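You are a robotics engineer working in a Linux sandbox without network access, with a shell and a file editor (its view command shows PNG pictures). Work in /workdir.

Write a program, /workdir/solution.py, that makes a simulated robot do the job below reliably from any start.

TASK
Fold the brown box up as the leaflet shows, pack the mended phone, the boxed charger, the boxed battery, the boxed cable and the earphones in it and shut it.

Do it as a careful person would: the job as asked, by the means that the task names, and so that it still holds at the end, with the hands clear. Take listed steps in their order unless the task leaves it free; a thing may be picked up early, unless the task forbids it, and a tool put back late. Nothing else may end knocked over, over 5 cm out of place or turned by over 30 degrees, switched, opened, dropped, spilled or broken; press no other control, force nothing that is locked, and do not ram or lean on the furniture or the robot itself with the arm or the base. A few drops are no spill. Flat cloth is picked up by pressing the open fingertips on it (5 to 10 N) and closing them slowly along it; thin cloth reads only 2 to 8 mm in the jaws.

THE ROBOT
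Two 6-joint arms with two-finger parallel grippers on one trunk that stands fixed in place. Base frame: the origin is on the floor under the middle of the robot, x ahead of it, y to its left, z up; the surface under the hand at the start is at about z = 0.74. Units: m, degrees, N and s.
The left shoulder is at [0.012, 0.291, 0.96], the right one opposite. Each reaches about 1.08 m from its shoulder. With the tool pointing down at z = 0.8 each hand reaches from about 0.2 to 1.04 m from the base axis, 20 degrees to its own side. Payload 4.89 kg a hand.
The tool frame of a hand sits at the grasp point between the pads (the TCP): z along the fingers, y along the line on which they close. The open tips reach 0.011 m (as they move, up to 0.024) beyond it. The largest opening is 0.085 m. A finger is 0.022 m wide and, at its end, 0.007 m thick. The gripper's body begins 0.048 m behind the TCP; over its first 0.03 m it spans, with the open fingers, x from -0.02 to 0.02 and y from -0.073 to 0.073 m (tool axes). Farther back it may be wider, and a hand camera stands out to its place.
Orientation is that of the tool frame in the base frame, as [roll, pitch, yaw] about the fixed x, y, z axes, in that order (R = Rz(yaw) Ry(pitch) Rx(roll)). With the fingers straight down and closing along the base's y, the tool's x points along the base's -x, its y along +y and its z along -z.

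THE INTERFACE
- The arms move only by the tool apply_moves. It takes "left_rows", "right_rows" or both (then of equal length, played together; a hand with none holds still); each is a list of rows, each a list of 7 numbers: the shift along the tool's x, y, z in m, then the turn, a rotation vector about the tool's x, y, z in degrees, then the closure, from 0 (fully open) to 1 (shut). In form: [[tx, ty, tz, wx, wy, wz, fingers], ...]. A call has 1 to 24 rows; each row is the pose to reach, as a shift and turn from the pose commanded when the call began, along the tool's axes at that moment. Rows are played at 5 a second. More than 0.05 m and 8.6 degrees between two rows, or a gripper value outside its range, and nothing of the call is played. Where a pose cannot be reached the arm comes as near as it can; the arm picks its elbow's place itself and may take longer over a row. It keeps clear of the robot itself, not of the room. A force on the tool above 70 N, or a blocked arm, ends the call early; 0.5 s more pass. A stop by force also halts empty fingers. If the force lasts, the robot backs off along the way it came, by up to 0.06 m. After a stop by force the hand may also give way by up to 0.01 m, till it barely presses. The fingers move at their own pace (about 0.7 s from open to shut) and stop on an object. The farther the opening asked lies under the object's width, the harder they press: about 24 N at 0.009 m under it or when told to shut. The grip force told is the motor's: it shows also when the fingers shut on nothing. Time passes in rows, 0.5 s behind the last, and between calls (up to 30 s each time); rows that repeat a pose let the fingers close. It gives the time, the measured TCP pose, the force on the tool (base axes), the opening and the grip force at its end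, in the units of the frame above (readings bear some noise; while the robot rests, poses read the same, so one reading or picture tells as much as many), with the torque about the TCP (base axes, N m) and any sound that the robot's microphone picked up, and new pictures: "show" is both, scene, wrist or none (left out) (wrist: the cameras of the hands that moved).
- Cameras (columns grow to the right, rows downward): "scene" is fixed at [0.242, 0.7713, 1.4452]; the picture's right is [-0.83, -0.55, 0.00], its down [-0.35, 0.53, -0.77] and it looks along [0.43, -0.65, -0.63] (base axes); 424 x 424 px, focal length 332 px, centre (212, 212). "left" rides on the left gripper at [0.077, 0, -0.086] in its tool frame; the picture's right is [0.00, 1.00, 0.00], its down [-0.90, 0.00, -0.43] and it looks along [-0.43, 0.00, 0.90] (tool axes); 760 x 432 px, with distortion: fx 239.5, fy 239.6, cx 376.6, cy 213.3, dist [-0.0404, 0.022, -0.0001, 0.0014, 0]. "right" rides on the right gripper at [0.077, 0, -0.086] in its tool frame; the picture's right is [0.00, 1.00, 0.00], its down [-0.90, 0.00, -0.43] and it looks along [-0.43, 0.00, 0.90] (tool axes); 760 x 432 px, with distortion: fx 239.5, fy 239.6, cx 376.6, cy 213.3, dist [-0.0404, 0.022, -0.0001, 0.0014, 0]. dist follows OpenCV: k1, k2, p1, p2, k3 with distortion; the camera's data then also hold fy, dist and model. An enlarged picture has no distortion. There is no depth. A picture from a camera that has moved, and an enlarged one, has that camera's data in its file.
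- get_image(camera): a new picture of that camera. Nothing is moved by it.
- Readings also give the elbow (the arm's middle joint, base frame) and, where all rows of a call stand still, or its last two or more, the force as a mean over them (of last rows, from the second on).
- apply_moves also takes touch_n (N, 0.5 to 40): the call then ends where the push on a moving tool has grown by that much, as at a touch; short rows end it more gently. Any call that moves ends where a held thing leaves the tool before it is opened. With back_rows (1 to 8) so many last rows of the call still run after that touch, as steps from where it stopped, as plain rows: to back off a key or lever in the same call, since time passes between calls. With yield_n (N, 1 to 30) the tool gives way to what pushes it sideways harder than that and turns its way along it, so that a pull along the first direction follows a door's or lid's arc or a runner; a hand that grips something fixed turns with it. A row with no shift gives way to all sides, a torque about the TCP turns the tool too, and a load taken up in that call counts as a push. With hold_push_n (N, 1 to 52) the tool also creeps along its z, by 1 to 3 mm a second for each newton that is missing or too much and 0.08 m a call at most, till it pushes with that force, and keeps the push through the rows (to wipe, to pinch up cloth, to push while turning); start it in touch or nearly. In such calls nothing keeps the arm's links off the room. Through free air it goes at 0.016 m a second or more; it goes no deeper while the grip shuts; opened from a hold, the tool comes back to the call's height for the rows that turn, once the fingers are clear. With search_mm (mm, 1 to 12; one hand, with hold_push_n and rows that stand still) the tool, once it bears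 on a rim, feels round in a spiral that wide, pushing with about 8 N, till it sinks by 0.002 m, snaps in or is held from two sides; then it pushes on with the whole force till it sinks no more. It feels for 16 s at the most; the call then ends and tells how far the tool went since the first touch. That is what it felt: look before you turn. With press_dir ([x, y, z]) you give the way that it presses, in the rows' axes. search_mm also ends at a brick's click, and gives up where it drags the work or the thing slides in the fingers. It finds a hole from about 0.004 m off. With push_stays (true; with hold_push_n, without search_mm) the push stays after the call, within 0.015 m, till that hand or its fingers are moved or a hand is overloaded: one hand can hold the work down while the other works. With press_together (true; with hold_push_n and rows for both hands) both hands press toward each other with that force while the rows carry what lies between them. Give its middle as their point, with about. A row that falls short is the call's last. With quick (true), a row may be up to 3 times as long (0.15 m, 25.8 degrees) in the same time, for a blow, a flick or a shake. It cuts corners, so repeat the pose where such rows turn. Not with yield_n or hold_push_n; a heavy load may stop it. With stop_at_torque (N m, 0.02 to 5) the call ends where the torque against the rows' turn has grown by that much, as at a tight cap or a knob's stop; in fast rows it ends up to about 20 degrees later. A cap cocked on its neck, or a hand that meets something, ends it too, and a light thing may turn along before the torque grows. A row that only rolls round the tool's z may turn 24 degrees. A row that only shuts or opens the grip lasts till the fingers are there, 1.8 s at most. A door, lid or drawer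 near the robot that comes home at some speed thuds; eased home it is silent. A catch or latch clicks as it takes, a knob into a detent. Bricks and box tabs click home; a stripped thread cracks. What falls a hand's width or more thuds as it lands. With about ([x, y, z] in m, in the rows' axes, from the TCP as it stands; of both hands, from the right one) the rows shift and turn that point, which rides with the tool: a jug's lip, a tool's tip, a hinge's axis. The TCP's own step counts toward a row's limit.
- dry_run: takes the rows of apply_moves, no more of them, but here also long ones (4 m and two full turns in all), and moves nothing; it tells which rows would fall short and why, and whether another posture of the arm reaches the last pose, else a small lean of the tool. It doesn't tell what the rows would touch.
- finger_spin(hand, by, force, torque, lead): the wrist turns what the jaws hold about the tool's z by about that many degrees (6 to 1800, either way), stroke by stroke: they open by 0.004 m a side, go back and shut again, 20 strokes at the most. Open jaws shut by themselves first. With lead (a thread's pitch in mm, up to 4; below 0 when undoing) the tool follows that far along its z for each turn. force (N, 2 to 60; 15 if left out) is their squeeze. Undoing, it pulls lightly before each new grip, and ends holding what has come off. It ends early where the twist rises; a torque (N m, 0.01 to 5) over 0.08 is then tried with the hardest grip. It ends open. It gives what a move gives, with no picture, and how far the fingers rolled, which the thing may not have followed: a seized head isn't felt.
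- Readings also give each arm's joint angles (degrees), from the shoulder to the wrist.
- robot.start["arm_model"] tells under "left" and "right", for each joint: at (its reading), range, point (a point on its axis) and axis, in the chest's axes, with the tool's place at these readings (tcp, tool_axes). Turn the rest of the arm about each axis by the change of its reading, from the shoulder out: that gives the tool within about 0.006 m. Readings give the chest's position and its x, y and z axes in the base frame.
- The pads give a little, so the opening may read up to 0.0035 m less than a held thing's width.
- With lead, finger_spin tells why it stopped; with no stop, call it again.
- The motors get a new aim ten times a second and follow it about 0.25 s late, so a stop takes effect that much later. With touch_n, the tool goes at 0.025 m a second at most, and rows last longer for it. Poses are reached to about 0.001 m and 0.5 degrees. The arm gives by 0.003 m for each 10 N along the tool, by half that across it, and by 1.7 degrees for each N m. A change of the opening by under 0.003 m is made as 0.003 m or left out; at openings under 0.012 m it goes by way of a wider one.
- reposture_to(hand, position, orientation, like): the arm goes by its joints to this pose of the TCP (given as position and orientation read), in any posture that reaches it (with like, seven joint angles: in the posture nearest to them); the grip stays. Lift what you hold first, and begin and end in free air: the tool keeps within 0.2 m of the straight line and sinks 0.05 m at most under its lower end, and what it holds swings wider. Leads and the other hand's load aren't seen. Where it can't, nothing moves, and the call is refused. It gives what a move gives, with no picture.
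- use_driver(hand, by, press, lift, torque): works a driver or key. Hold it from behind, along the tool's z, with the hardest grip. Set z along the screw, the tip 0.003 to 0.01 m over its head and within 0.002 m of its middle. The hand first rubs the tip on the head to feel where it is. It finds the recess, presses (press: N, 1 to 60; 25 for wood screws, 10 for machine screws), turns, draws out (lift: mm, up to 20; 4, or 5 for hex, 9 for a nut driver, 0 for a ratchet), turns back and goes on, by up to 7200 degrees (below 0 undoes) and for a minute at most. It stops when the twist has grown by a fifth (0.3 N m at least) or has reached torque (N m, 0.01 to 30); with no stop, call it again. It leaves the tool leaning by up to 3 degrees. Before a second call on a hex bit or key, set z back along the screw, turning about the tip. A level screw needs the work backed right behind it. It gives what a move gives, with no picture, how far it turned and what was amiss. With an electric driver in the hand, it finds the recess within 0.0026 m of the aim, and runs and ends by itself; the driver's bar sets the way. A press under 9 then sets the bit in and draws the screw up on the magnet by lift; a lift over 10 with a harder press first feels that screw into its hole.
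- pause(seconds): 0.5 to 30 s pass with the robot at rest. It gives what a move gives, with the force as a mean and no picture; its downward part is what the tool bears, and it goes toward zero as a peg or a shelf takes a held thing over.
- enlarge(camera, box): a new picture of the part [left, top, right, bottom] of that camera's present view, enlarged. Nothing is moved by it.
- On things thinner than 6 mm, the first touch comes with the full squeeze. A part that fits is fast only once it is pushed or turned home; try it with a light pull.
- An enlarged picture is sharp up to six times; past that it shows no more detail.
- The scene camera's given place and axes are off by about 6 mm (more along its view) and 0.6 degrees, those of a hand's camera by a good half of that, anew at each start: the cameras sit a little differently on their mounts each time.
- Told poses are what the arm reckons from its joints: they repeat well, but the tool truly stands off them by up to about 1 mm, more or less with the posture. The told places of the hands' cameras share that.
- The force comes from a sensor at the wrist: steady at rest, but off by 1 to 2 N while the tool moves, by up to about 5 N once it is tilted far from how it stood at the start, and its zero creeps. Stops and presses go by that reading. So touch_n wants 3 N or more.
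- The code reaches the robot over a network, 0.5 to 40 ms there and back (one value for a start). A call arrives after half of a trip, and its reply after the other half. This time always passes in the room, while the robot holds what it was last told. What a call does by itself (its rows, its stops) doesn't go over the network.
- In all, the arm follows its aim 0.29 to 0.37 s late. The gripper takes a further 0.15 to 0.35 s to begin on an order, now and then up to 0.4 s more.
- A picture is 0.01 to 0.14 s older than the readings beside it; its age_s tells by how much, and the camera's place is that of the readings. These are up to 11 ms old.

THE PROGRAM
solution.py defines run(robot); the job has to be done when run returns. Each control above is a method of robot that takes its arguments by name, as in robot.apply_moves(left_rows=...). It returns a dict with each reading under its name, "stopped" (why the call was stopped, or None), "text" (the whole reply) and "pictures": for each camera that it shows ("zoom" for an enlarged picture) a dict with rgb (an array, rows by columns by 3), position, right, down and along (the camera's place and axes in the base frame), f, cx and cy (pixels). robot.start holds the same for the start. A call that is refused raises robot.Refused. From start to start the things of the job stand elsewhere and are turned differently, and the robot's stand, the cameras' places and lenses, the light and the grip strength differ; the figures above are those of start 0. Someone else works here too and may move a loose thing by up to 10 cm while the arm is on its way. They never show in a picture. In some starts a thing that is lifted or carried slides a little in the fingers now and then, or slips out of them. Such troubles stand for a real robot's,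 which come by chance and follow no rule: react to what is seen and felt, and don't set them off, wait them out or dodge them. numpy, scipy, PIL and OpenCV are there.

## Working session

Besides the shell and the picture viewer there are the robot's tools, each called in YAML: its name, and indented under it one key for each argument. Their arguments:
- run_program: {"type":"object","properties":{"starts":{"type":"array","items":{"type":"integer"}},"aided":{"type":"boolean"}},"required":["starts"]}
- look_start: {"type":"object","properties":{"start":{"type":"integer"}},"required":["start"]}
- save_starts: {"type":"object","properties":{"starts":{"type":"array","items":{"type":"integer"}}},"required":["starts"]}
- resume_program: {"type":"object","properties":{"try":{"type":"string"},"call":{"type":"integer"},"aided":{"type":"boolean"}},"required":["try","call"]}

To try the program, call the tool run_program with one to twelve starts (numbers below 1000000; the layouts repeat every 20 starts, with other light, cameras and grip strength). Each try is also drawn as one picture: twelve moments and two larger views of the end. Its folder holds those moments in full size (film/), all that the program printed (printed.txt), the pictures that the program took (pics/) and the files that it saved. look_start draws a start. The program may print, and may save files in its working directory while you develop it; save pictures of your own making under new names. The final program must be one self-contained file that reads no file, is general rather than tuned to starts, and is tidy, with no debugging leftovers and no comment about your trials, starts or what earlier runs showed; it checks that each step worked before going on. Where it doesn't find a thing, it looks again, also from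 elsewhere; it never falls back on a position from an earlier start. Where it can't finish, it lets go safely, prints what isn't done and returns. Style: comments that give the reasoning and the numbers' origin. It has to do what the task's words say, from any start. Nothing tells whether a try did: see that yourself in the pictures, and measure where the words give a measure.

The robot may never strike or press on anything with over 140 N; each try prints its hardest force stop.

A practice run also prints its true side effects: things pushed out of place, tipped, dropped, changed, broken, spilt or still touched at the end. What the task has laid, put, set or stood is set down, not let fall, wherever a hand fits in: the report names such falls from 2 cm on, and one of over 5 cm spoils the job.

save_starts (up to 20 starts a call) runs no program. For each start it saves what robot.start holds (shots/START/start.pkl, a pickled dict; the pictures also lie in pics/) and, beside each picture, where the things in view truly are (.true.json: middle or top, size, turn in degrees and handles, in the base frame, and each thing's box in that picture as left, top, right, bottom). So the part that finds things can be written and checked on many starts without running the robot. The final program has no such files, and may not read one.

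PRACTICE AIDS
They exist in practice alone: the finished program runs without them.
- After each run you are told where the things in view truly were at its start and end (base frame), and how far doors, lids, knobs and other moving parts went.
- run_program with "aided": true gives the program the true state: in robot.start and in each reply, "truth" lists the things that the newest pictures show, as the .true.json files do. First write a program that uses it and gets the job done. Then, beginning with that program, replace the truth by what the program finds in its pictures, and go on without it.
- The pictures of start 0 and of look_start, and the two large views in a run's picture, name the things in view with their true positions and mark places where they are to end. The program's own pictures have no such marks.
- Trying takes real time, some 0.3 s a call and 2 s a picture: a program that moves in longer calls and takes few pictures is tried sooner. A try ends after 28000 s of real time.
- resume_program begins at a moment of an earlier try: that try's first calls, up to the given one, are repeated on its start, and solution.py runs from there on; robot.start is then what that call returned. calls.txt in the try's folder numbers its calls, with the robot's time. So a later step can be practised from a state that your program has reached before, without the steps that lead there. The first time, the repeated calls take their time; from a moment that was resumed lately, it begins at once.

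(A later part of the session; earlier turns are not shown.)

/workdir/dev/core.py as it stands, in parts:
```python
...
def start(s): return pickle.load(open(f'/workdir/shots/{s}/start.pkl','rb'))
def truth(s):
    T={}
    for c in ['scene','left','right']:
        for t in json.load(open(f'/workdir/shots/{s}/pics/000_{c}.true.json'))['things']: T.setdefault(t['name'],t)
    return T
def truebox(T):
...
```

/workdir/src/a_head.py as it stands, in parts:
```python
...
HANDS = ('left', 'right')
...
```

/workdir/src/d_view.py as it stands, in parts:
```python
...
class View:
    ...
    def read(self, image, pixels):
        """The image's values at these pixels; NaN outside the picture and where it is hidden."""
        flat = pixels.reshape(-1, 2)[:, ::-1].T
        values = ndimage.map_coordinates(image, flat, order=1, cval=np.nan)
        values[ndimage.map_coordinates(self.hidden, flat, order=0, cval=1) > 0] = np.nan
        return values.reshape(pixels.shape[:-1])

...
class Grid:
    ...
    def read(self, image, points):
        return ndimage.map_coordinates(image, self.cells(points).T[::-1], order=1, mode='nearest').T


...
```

View /workdir/pics/all_scene.png

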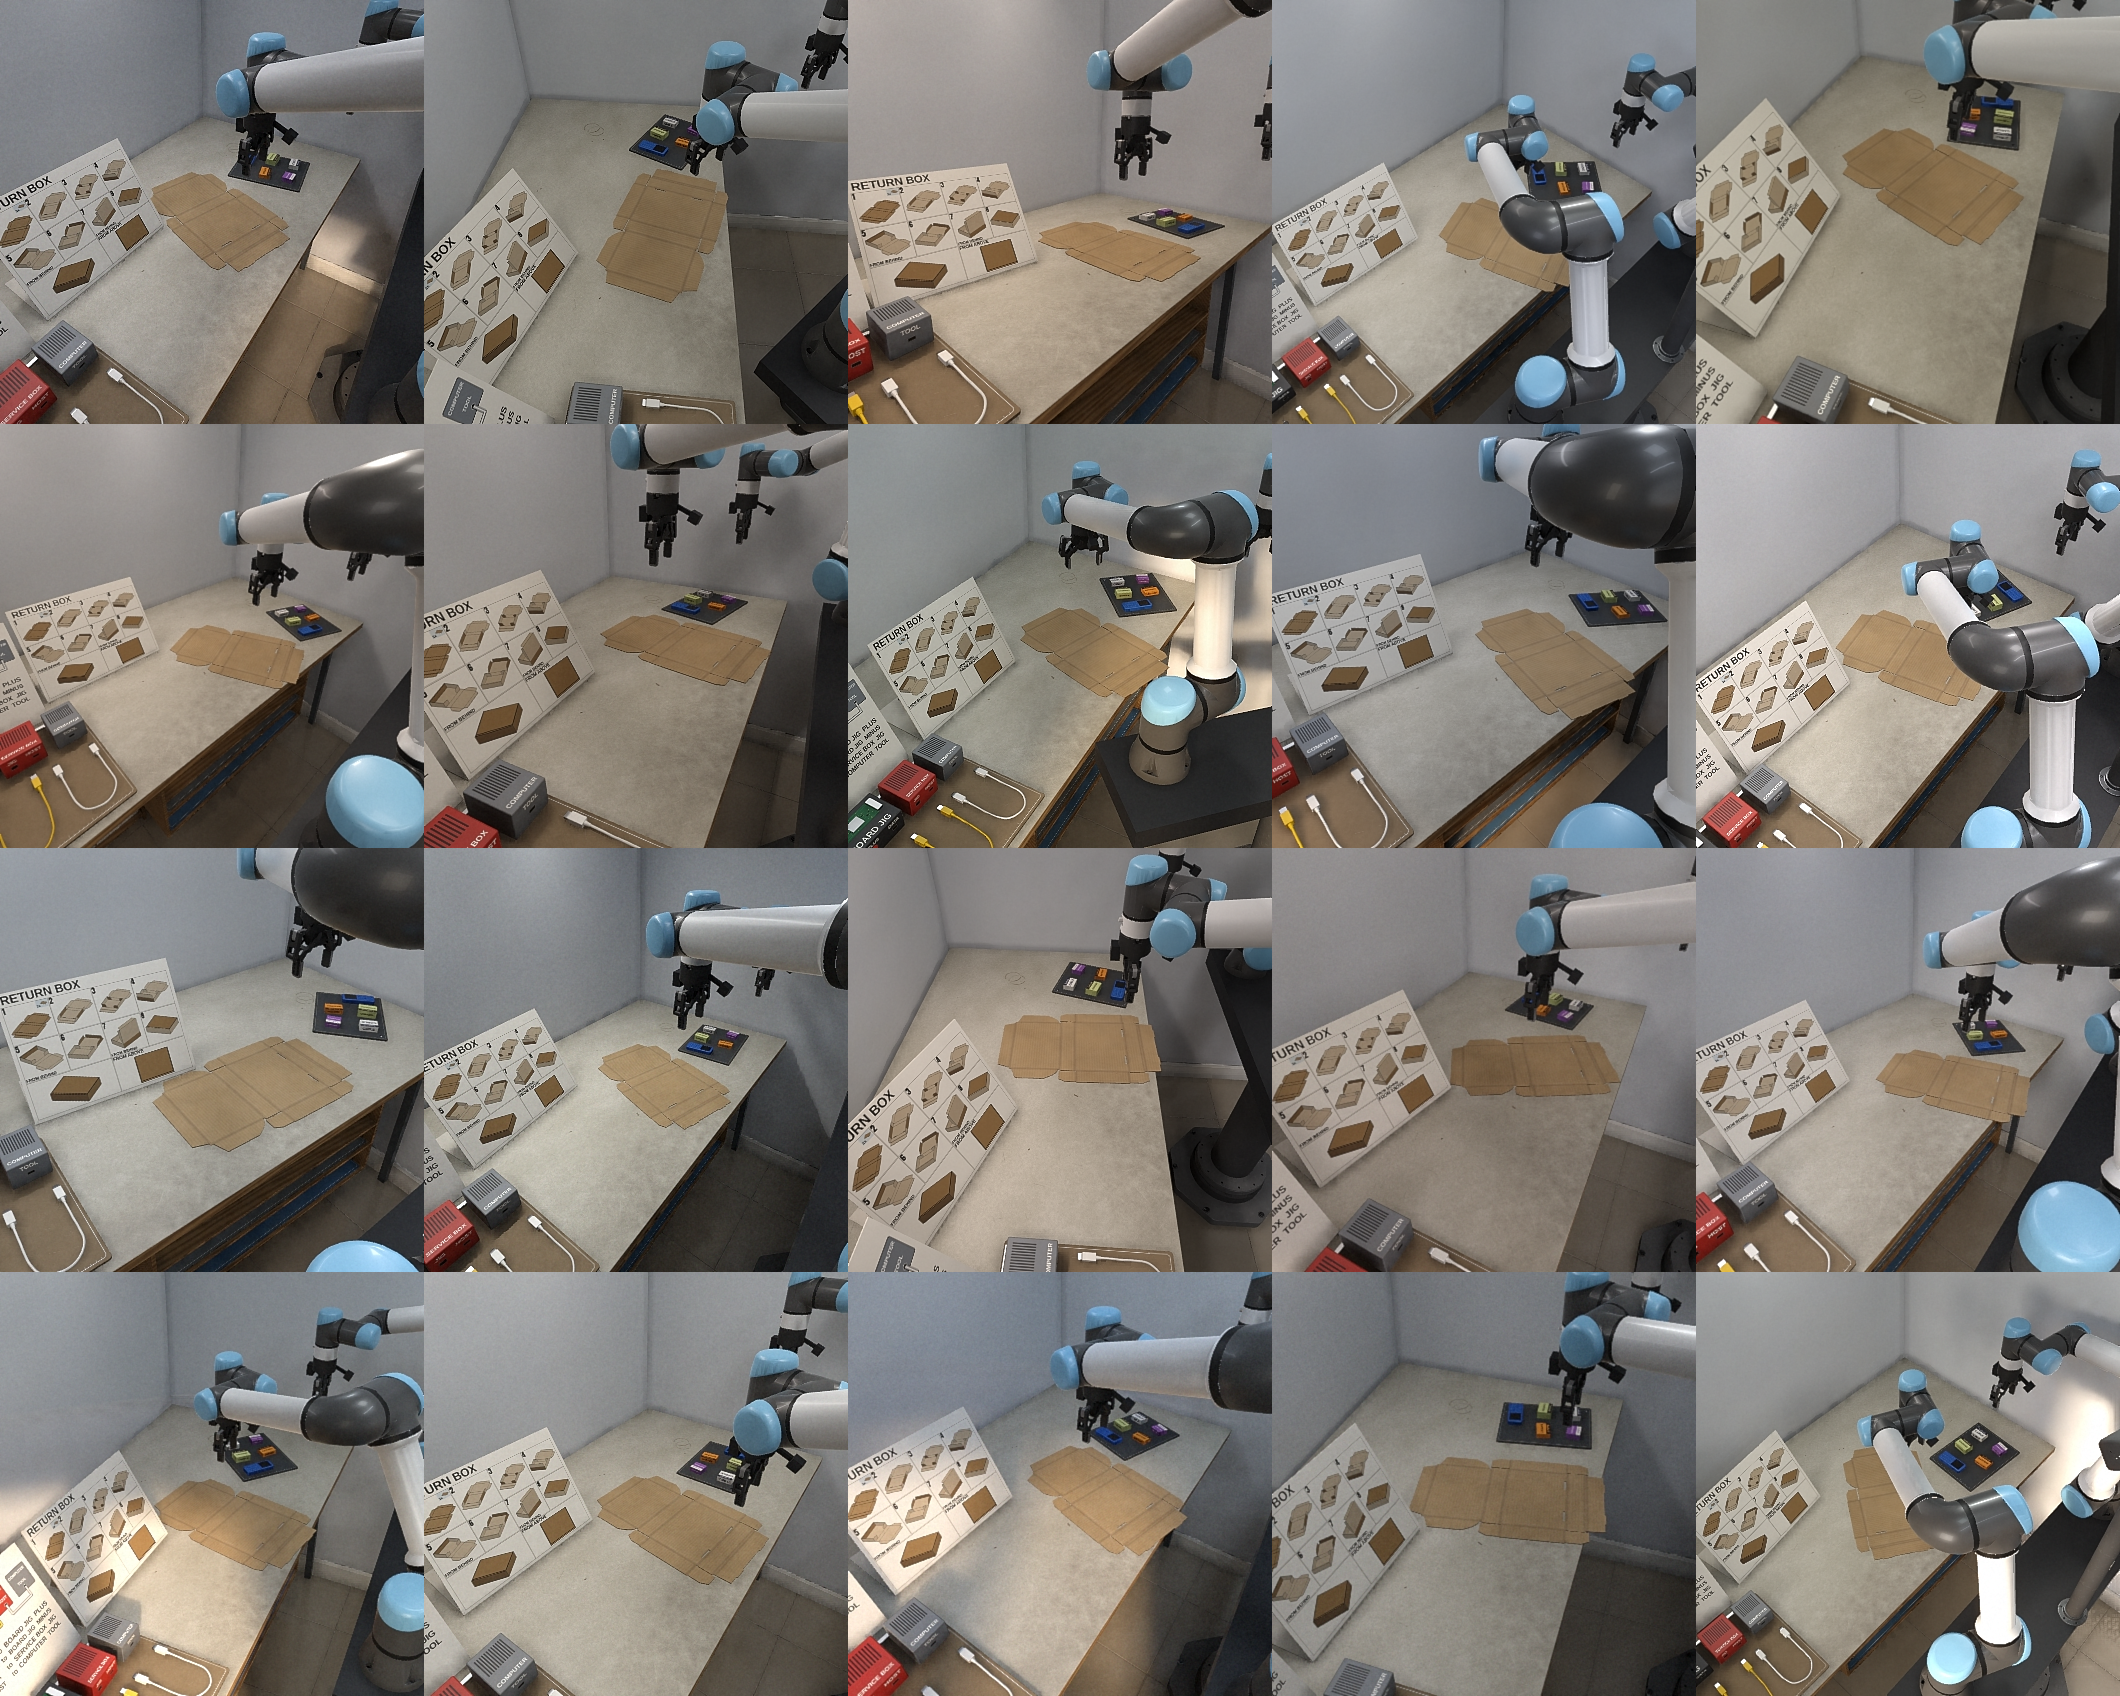

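View /workdir/pics/leaflet2.png

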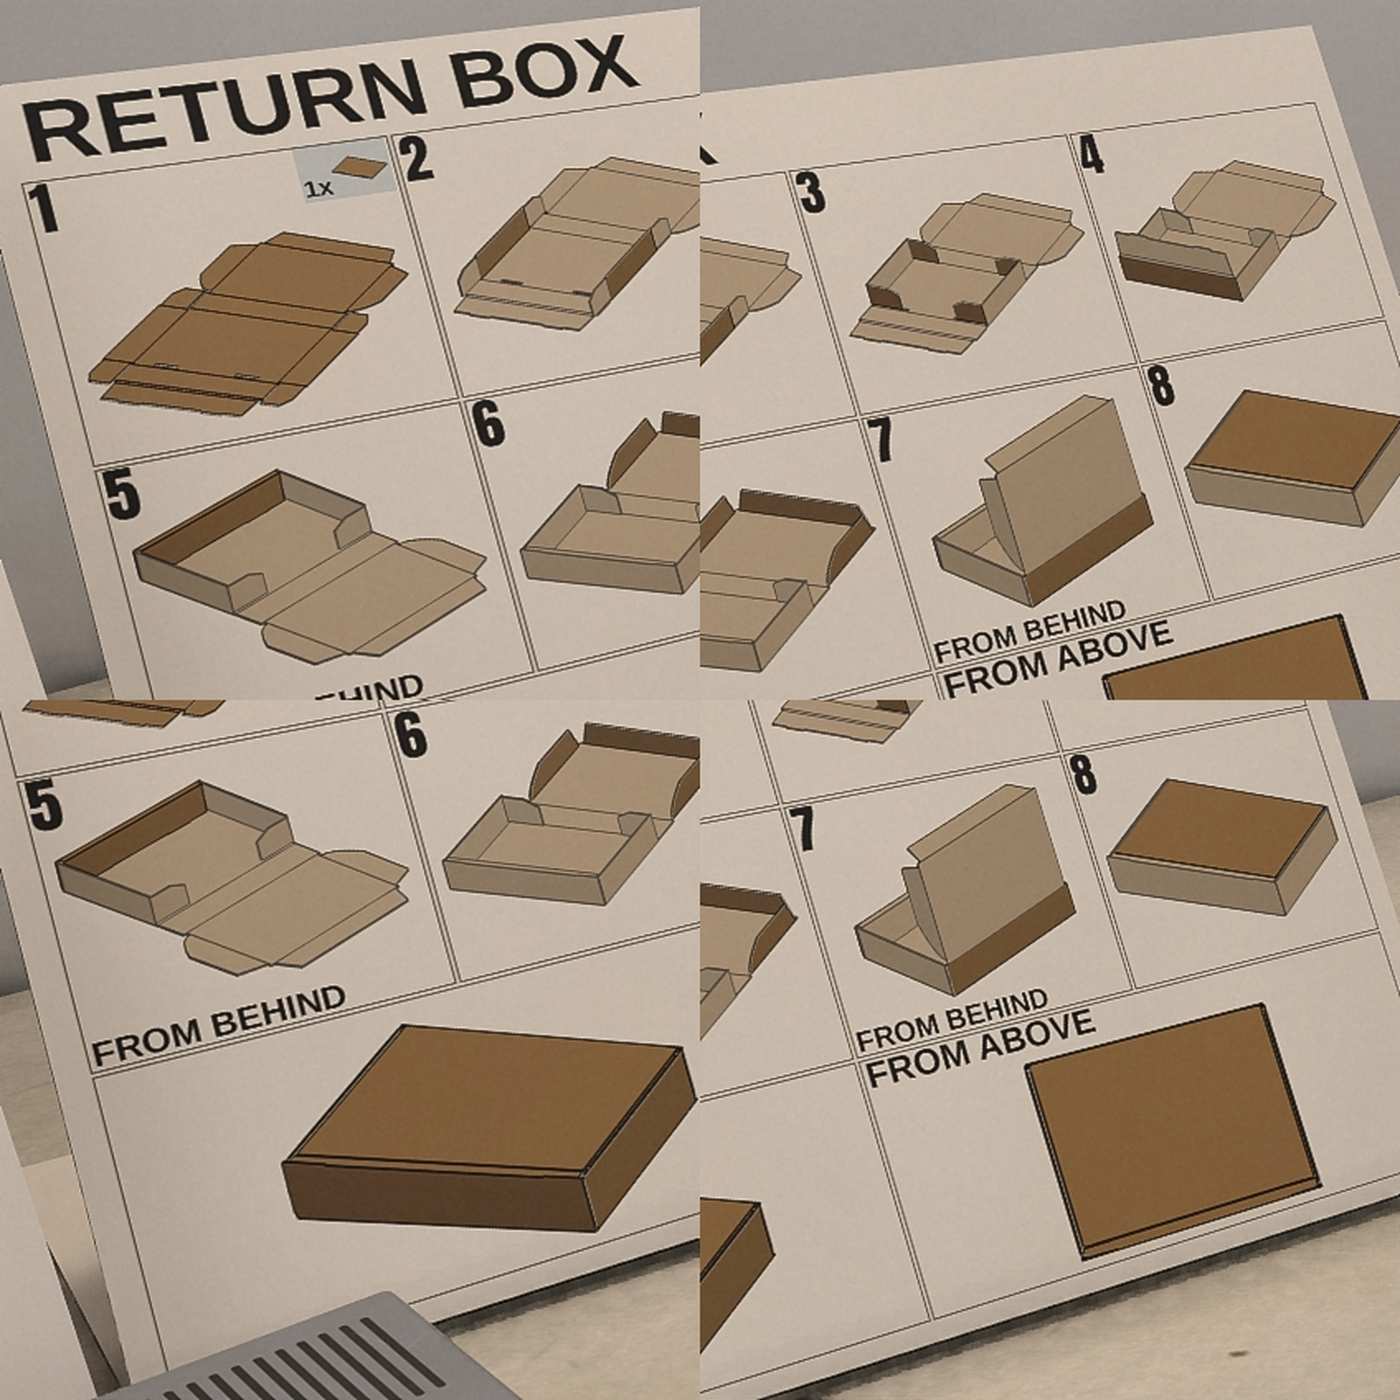

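View /workdir/pics/t.png

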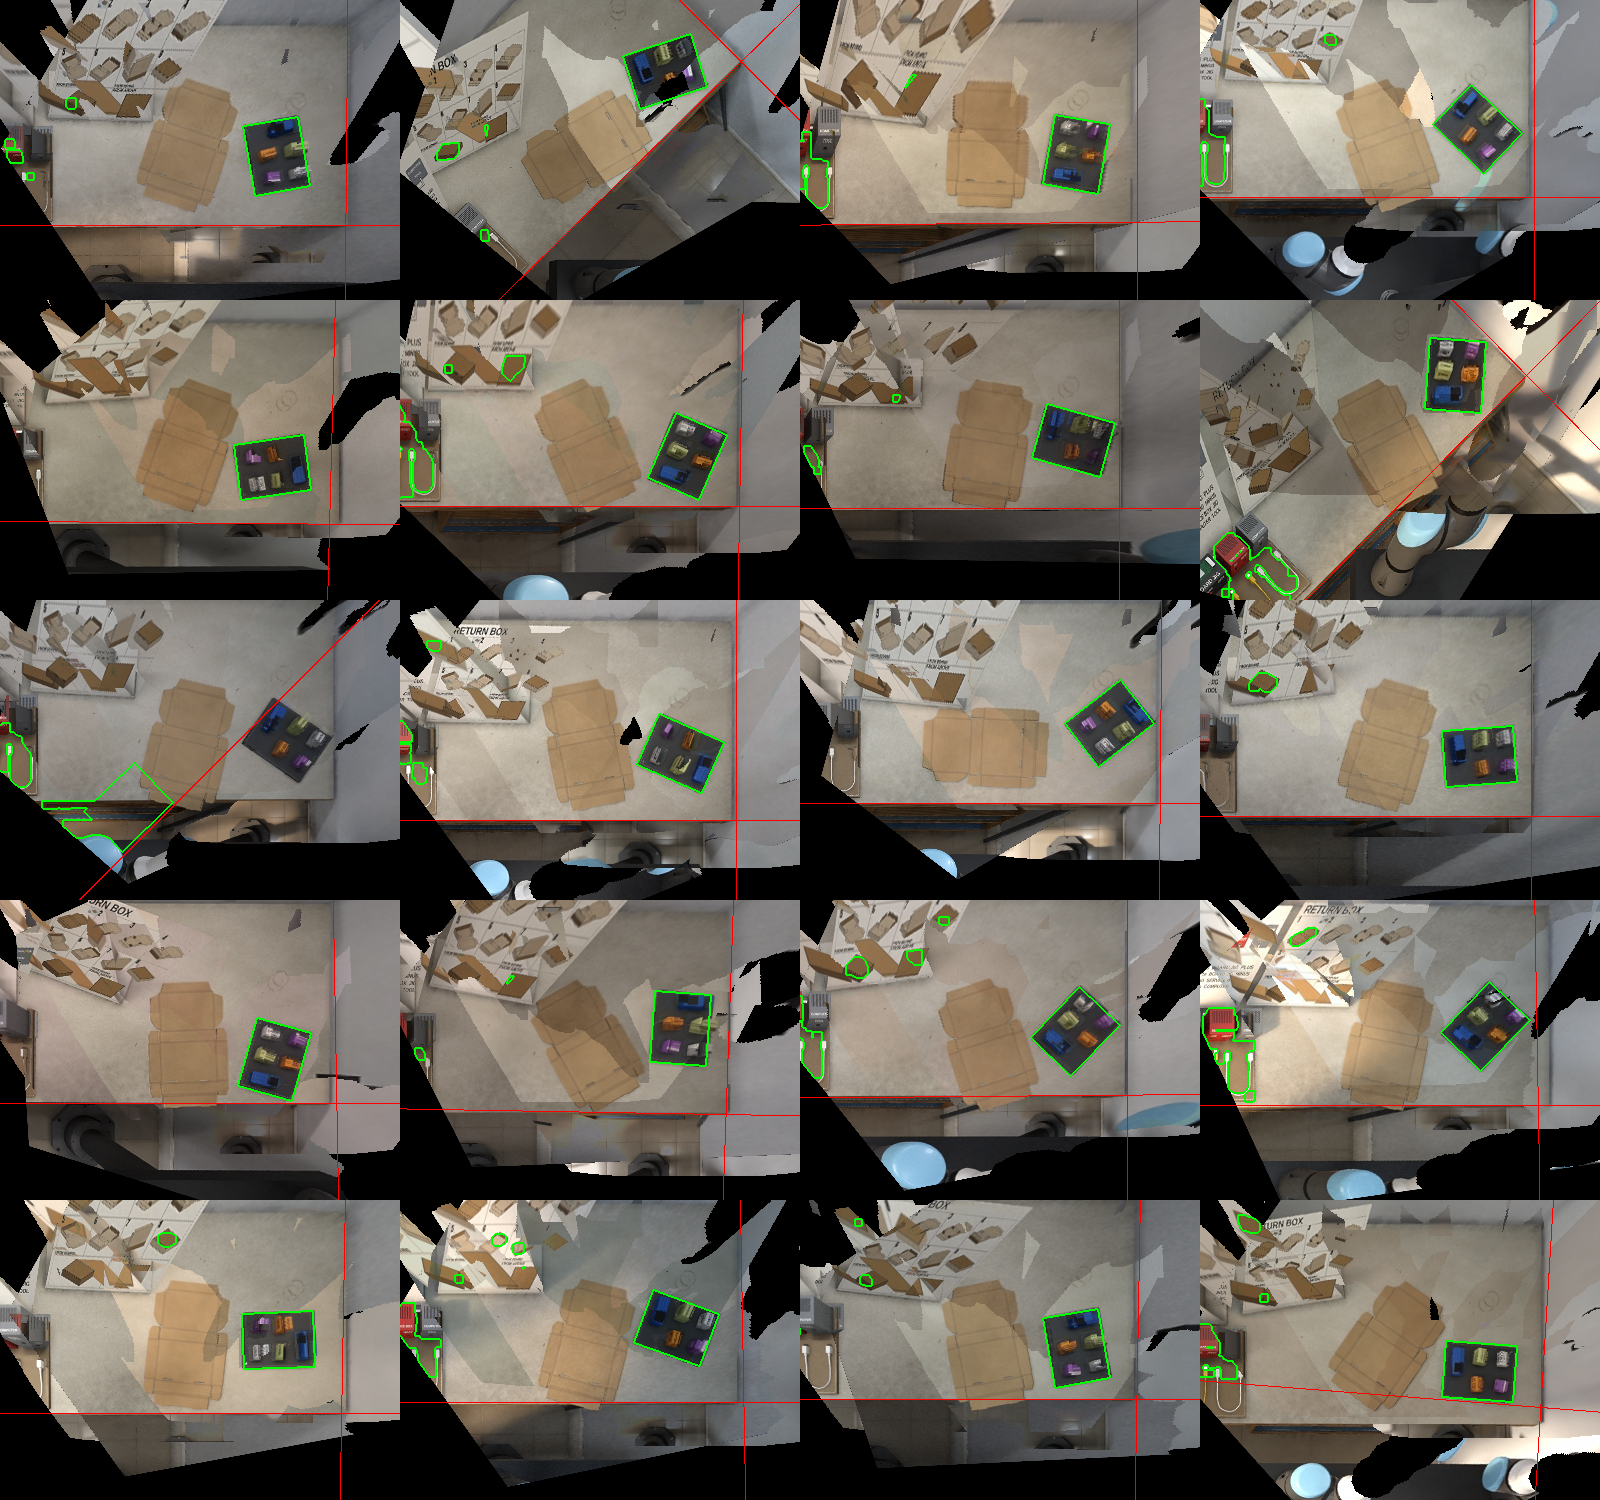

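```bash
cd /workdir; cat dev/e16.py; cat > dev/t7.py <<'E'
exec(open('/workdir/dev/core.py').read())
for s in range(20):
    S=start(s); tb=truebox(truth(s)); print(s,np.array(S['left_position']).round(2),np.array(S['left_orientation']).round(0),np.array(S['right_position']).round(2),np.array(S['right_orientation']).round(0),round(tb['x'],2),round(tb['y'],2),round(tb['yaw']))
ims=[start(s)['pictures'][c]['rgb'] for s in (0,7) for c in HANDS]
Image.fromarray(np.vstack([np.hstack(ims[:2]),np.hstack(ims[2:])])).save('pics/t.png')
E
python3 dev/t7.py
```

```text
def run(robot):
    b=P(robot); b.frame()
    RL=rot(X,-25)@rz(-90)@DOWN; RR=rot(X,25)@rz(90)@DOWN
    b.move(right=b.pose((0,-200,200),DOWN,85))
    # drag by the two open tips
    b.move(left=[b.pose((40,0,100),rz(-90)@DOWN,85),b.pose((40,0,12),rz(-90)@DOWN,85)])
    b.move(left=(b.c['left'][0]-Z*0.02,),touch_n=4,v=0.002); print('tip z',b.pos('left')[2]-0.0096)
    b.move(left=(None,),hold=5,hold_push_n=12)
    p,R,g=b.c['left']; b.move(left=(p+b.Q@np.array([0,0.02,0]),rz(-8)@R),hold_push_n=12,v=0.006,w=3); b.say('drag')
    b.move(left=(b.c['left'][0]+Z*0.1,)); b.ang('dragged',['scene','left'],['box']); print(b.T['brown box']['yaw']+90-np.degrees(np.arctan2(b.Q[1,0],b.Q[0,0])))
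    b.frame()
    b.hold('left',0,70,RL)
    b.fold2('right',(0,-111.5,0),-Y,45,DOWN,12,170,'rs',wait=1)
    robot.pause(seconds=20); b.ang('later',['right'],['rs'])
0 [0.55 0.1  1.  ] [180.   0. 180.] [ 0.43 -0.36  1.03] [180.   0. 180.] 0.64 0.08 -18
1 [0.55 0.34 0.99] [-180.    0.  180.] [ 0.58 -0.16  1.04] [180.   0. 180.] 0.65 0.35 121
2 [0.65 0.04 0.99] [-180.    0.  180.] [ 0.42 -0.37  1.02] [-180.   -0.  180.] 0.68 -0.01 -3
3 [ 0.56 -0.04  1.03] [ 180.   -0. -180.] [ 0.4  -0.39  1.08] [180.   0. 180.] 0.48 -0.04 20
4 [ 0.56 -0.02  0.98] [-180.    0. -180.] [ 0.46 -0.46  1.01] [-180.    0. -180.] 0.58 -0.06 -19
5 [0.56 0.03 1.02] [180.   0. 180.] [ 0.44 -0.35  1.03] [ 180.    0. -180.] 0.62 -0.02 24
6 [ 0.56 -0.01  1.04] [-180.    0. -180.] [ 0.46 -0.53  1.  ] [-180.   -0. -180.] 0.47 -0.14 -9
7 [0.63 0.45 1.06] [-180.    0.  180.] [ 0.55 -0.1   1.06] [180.   0. 180.] 0.57 0.38 27
8 [ 0.56 -0.06  1.06] [ 180.   -0. -180.] [ 0.35 -0.53  1.02] [ 180.   -0. -180.] 0.49 -0.09 -13
9 [ 0.47 -0.08  1.02] [-180.    0.  180.] [ 0.35 -0.5   1.07] [-180.    0. -180.] 0.57 -0.12 11
10 [ 0.56 -0.05  1.06] [-180.    0.  180.] [ 0.35 -0.44  1.04] [180.   0. 180.] 0.61 -0.02 87
11 [0.56 0.06 1.07] [-180.    0. -180.] [ 0.55 -0.5   0.98] [-180.    0.  180.] 0.66 -0.04 -16
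12 [0.56 0.08 1.03] [180.   0. 180.] [ 0.42 -0.37  1.06] [ 180.   -0. -180.] 0.6 -0.02 3
13 [0.66 0.09 0.99] [ 180.   -0. -180.] [ 0.37 -0.42  1.05] [-180.    0.  180.] 0.64 -0.05 29
14 [ 0.47 -0.06  0.99] [-180.    0.  180.] [ 0.36 -0.49  1.04] [ 180.    0. -180.] 0.47 -0.11 18
15 [0.65 0.01 0.99] [-180.    0. -180.] [ 0.48 -0.37  1.02] [-180.    0. -180.] 0.56 0.02 -12
16 [0.55 0.12 0.98] [-180.    0. -180.] [ 0.65 -0.38  1.07] [-180.    0. -180.] 0.69 0.05 -6
17 [0.63 0.06 0.98] [ 180.    0. -180.] [ 0.4  -0.39  1.03] [-180.    0. -180.] 0.55 0.03 -15
18 [0.55 0.08 1.08] [180.   0. 180.] [ 0.47 -0.41  1.04] [-180.   -0.  180.] 0.63 -0.01 11
19 [0.56 0.01 1.06] [ 180.    0. -180.] [ 0.48 -0.36  1.07] [ 180.    0. -180.] 0.59 0.07 -35
```

View /workdir/pics/t.png

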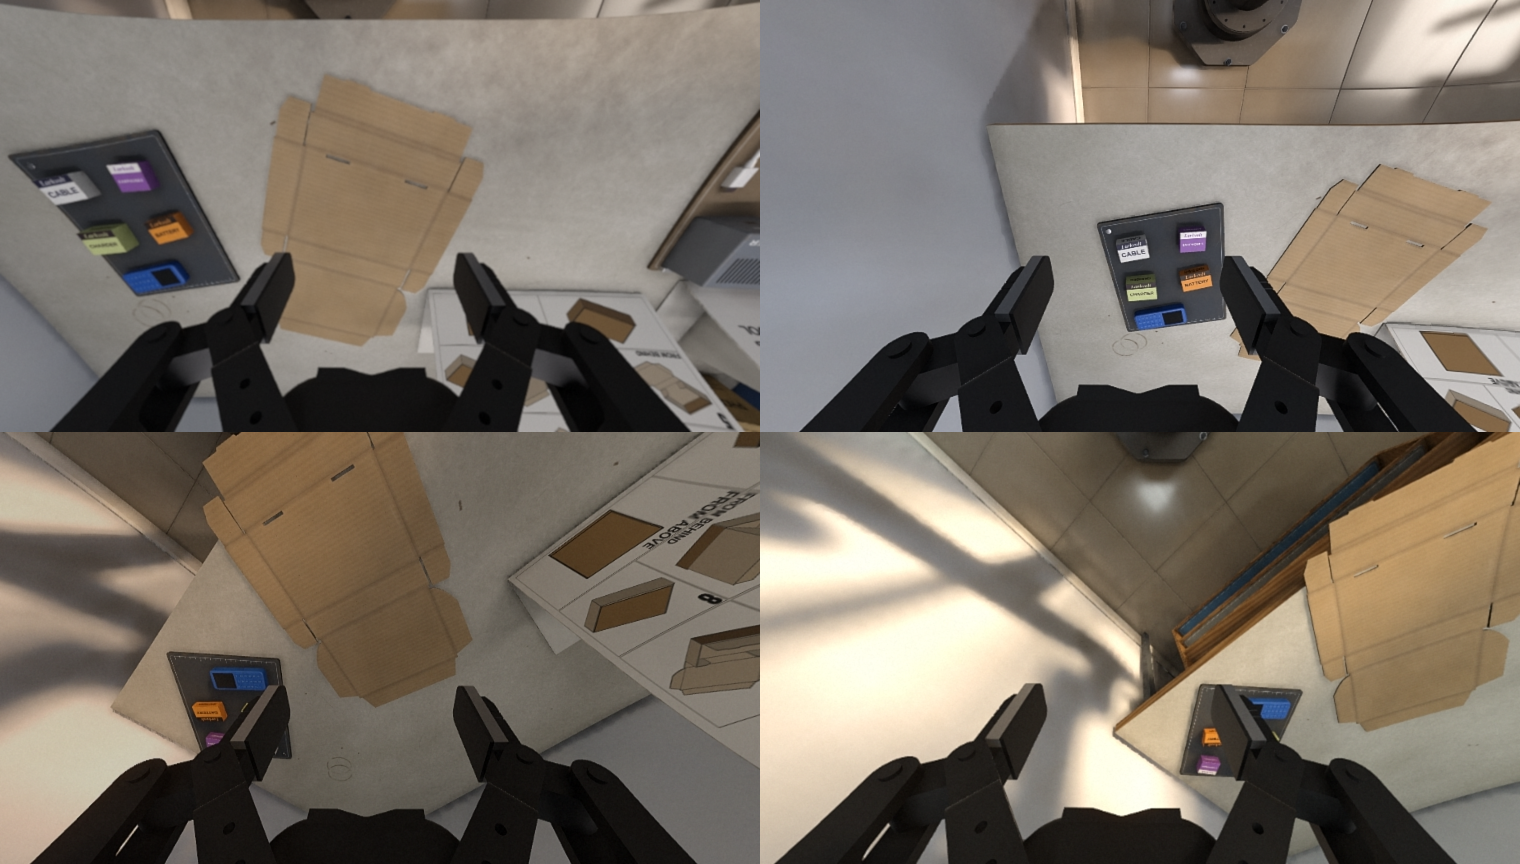

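```bash
cd /workdir; cat runs/043_start2/printed.txt | cut -c1-250; cat runs/043_start16/printed.txt | cut -c1-250; df -h . | tail -1; du -sh runs; cat runs/044_start1/pics/002_left.json; cat runs/044_start1/calls.txt | cut -c1-150 | head; cat dev/e15.py; cat runs/042_start12/printed.txt | cut -c1-220
```

```text
tip z 0.7447999999999999
drag l:[40.8 17.9 13.7] F[-1.1 -4.6  9.9] w86.1 r:[  -0.4 -200.   210.9] F[-0.5  0.1  0. ] w85.3 
dragged box=([1.0, 13.0, 2.0], -94.0, 0)
-1.4324026708122086
42.6 peak rs=159.2
rest rs=83.5
later rs=83.5
tip z 0.7445999999999999
drag l:[41.  17.1 13.2] F[ 0.3 -5.7 10.4] w86.4 r:[  -0.5 -200.   210. ] F[-0.3 -0.   0.5] w85.2 
dragged box=([1.0, 14.0, 2.0], -98.0, 0)
-1.8298249049704216
43.0 peak rs=158.7
rest rs=83.4
later rs=83.4
/dev/vda        252G  2.1G   80G   3% /
623M	runs
{"position": [0.5694, 0.4061, 1.1006], "right": [-0.3407, 0.9402, 0.0], "down": [0.9181, 0.3327, 0.2152], "along": [0.2023, 0.0734, -0.9766], "f": 239.5, "cx": 376.6, "cy": 213.3, "fy": 239.6, "dist": [-0.0404, 0.022, -0.0001, 0.0014, 0], "model": "radial", "age_s": 0.098}1 3.2 s apply_moves
2 3.2 s get_image
3 4.7 s apply_moves
4 4.7 s get_image
5 10.4 s apply_moves
6 10.5 s get_image
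7 11.9 s apply_moves
8 12.0 s get_image
9 16.4 s apply_moves
10 19.9 s apply_moves
def run(robot):
    b=P(robot); b.C=np.array([0.540,-0.014,0.74]); b.Q=rz(1.0)
    N=['bw','l','lf','rlw','llw','box']
    def A(t,pic=None):
        a=b.ang(f'{t} L{np.round(b.Q.T@b.F("left"),1)} R{np.round(b.Q.T@b.F("right"),1)}',['left','right'],N,pic)
        if abs(a['box'][0][0])>30: raise SystemExit
    def V(sg,bw,l,v,up=0):
        R=rot(X,-40*sg)@DOWN
        return b.pose(onlid(bw,l,118,14)+[-11,sg*v,up],R,85,sg*np.sign(R[1,1]))
    def both(ws,**k): return b.move(left=[V(1,*w) for w in ws],right=[V(-1,*w) for w in ws],**k)
    both([(41,0,140,80),(41,0,140)]); A('at')
    both([(41,0,104)],v=0.005,hold=1); A('in','a')
    both([(a,0,104) for a in np.linspace(41,90,8)[1:]],v=0.01); A('bw')
    for l1,l2 in ((0,15),(15,35),(35,55),(55,70)):
        r=both([(90,l,104) for l in np.linspace(l1,l2,5)[1:]],v=0.01); A(l2)
    both([(90,70,125)],v=0.005,hold=1); A('out'); both([(90,70,150,60)]); A('free','b')
    RH=rot(X,-45)@rz(-90)@DOWN
    b.move(left=(b.W(-20,200,170),b.Q@RH,0))
    R0=rz(90)@DOWN; side=np.sign(R0[:,1]@X); h='right'
    def face(l,up=0): return b.pose(onlid(90,l,135,-1.5-up)+[0,0,0],R0,85,side)
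    b.move(right=[(b.W(-80,-100,200),b.Q@R0,0),face(45)])
    for l1,l2 in ((45,70),(70,78),(78,85),(85,91)):
        r=b.move(right=[face(l) for l in np.linspace(l1,l2,5)[1:]],v=0.01,touch_n=25); A(l2)
    robot.pause(seconds=7)
    b.move(right=(b.c[h][0]+Z*0.1,),v=0.01); A('free','c')
    robot.pause(seconds=20); A('later')
at L[ 1.1  0.3 -0.9] R[-0.2 -0.2 -2.2] box=([0.0, 0.0, 1.0], -89.0, 0) rlw=70.8 llw=57.1 lf=98.4 l=0.1 bw=41.6
in L[ 1.6  6.3 -0.2] R[ 0.6 -7.  -1.8] box=([0.0, 3.0, 1.0], -90.0, 0) llw=92.8 rlw=92.8 lf=98.4 l=0.1 bw=41.1
bw L[ 2.4  6.6 -1.7] R[ 0.1 -5.1 -0.9] box=([-5.0, 1.0, 2.0], -90.0, 0) llw=95.3 rlw=95.3 lf=98.4 l=6.1 bw=83.8
15 L[1.5 7.2 1.6] R[-0.2 -4.9 -0.2] box=([-6.0, 1.0, 1.0], -90.0, 0) rlw=95.5 llw=96.4 lf=98.4 l=11.5 bw=90.5
35 L[1.7 7.  0.5] R[-0.7 -4.9  0.4] box=([-5.0, 1.0, 1.0], -90.0, 0) rlw=95.5 llw=97.0 lf=98.4 l=31.8
55 L[ 1.3  6.8 -0.4] R[ 0.3 -4.4  0.1] box=([-4.0, 0.0, 1.0], -90.0, 0) rlw=96.7 llw=97.0 lf=98.4 l=52.4
70 L[1.6 5.4 0.2] R[-0.4 -3.4 -0.7] box=([-4.0, -1.0, 1.0], -90.0, 0) rlw=97.8 llw=95.2 lf=98.4 l=67.7
out L[ 1.2 -0.  -0.5] R[-0.1 -0.1 -2.2] box=([-4.0, -1.0, 1.0], -90.0, 0) rlw=87.7 llw=87.7 lf=98.4 l=67.7
free L[ 1.6 -0.  -0.9] R[ 0.2 -0.1 -2.6] box=([-4.0, -1.0, 1.0], -90.0, 0) rlw=87.7 llw=87.7 lf=98.4 l=67.7
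70 L[ 1.   0.5 -0.7] R[ 1.7 -0.   1.5] box=([-4.0, -1.0, 1.0], -90.0, 0) lf=98.4 l=68.3 llw=87.7 rlw=87.7
78 L[ 1.1  0.9 -0.5] R[ 0.9 -0.3  2.1] box=([-4.0, -1.0, 1.0], -90.0, 0) lf=98.3 l=76.9 llw=87.6 rlw=87.7
85 L[ 1.3  0.6 -0.6] R[-0.8 -0.1  1.7] box=([-4.0, -1.0, 1.0], -90.0, 0) lf=98.3 l=84.6 llw=87.6 rlw=87.7 bw=90.5
91 L[ 1.1  0.8 -0.5] R[-0.6 -0.6  1.7] box=([-4.0, -1.0, 1.0], -90.0, 0) lf=98.2 l=90.8 rlw=87.7 llw=87.6 bw=90.5
free L[ 1.3  0.8 -0.6] R[ 0.2 -0.4 -0.7] box=([-4.0, -1.0, 1.0], -90.0, 0) lf=98.2 l=91.1 llw=87.6 rlw=87.7
later L[ 1.3  0.8 -0.6] R[ 0.2 -0.4 -0.7] box=([-4.0, -1.0, 1.0], -90.0, 0) lf=98.2 l=91.1 llw=87.6 rlw=87.7
```

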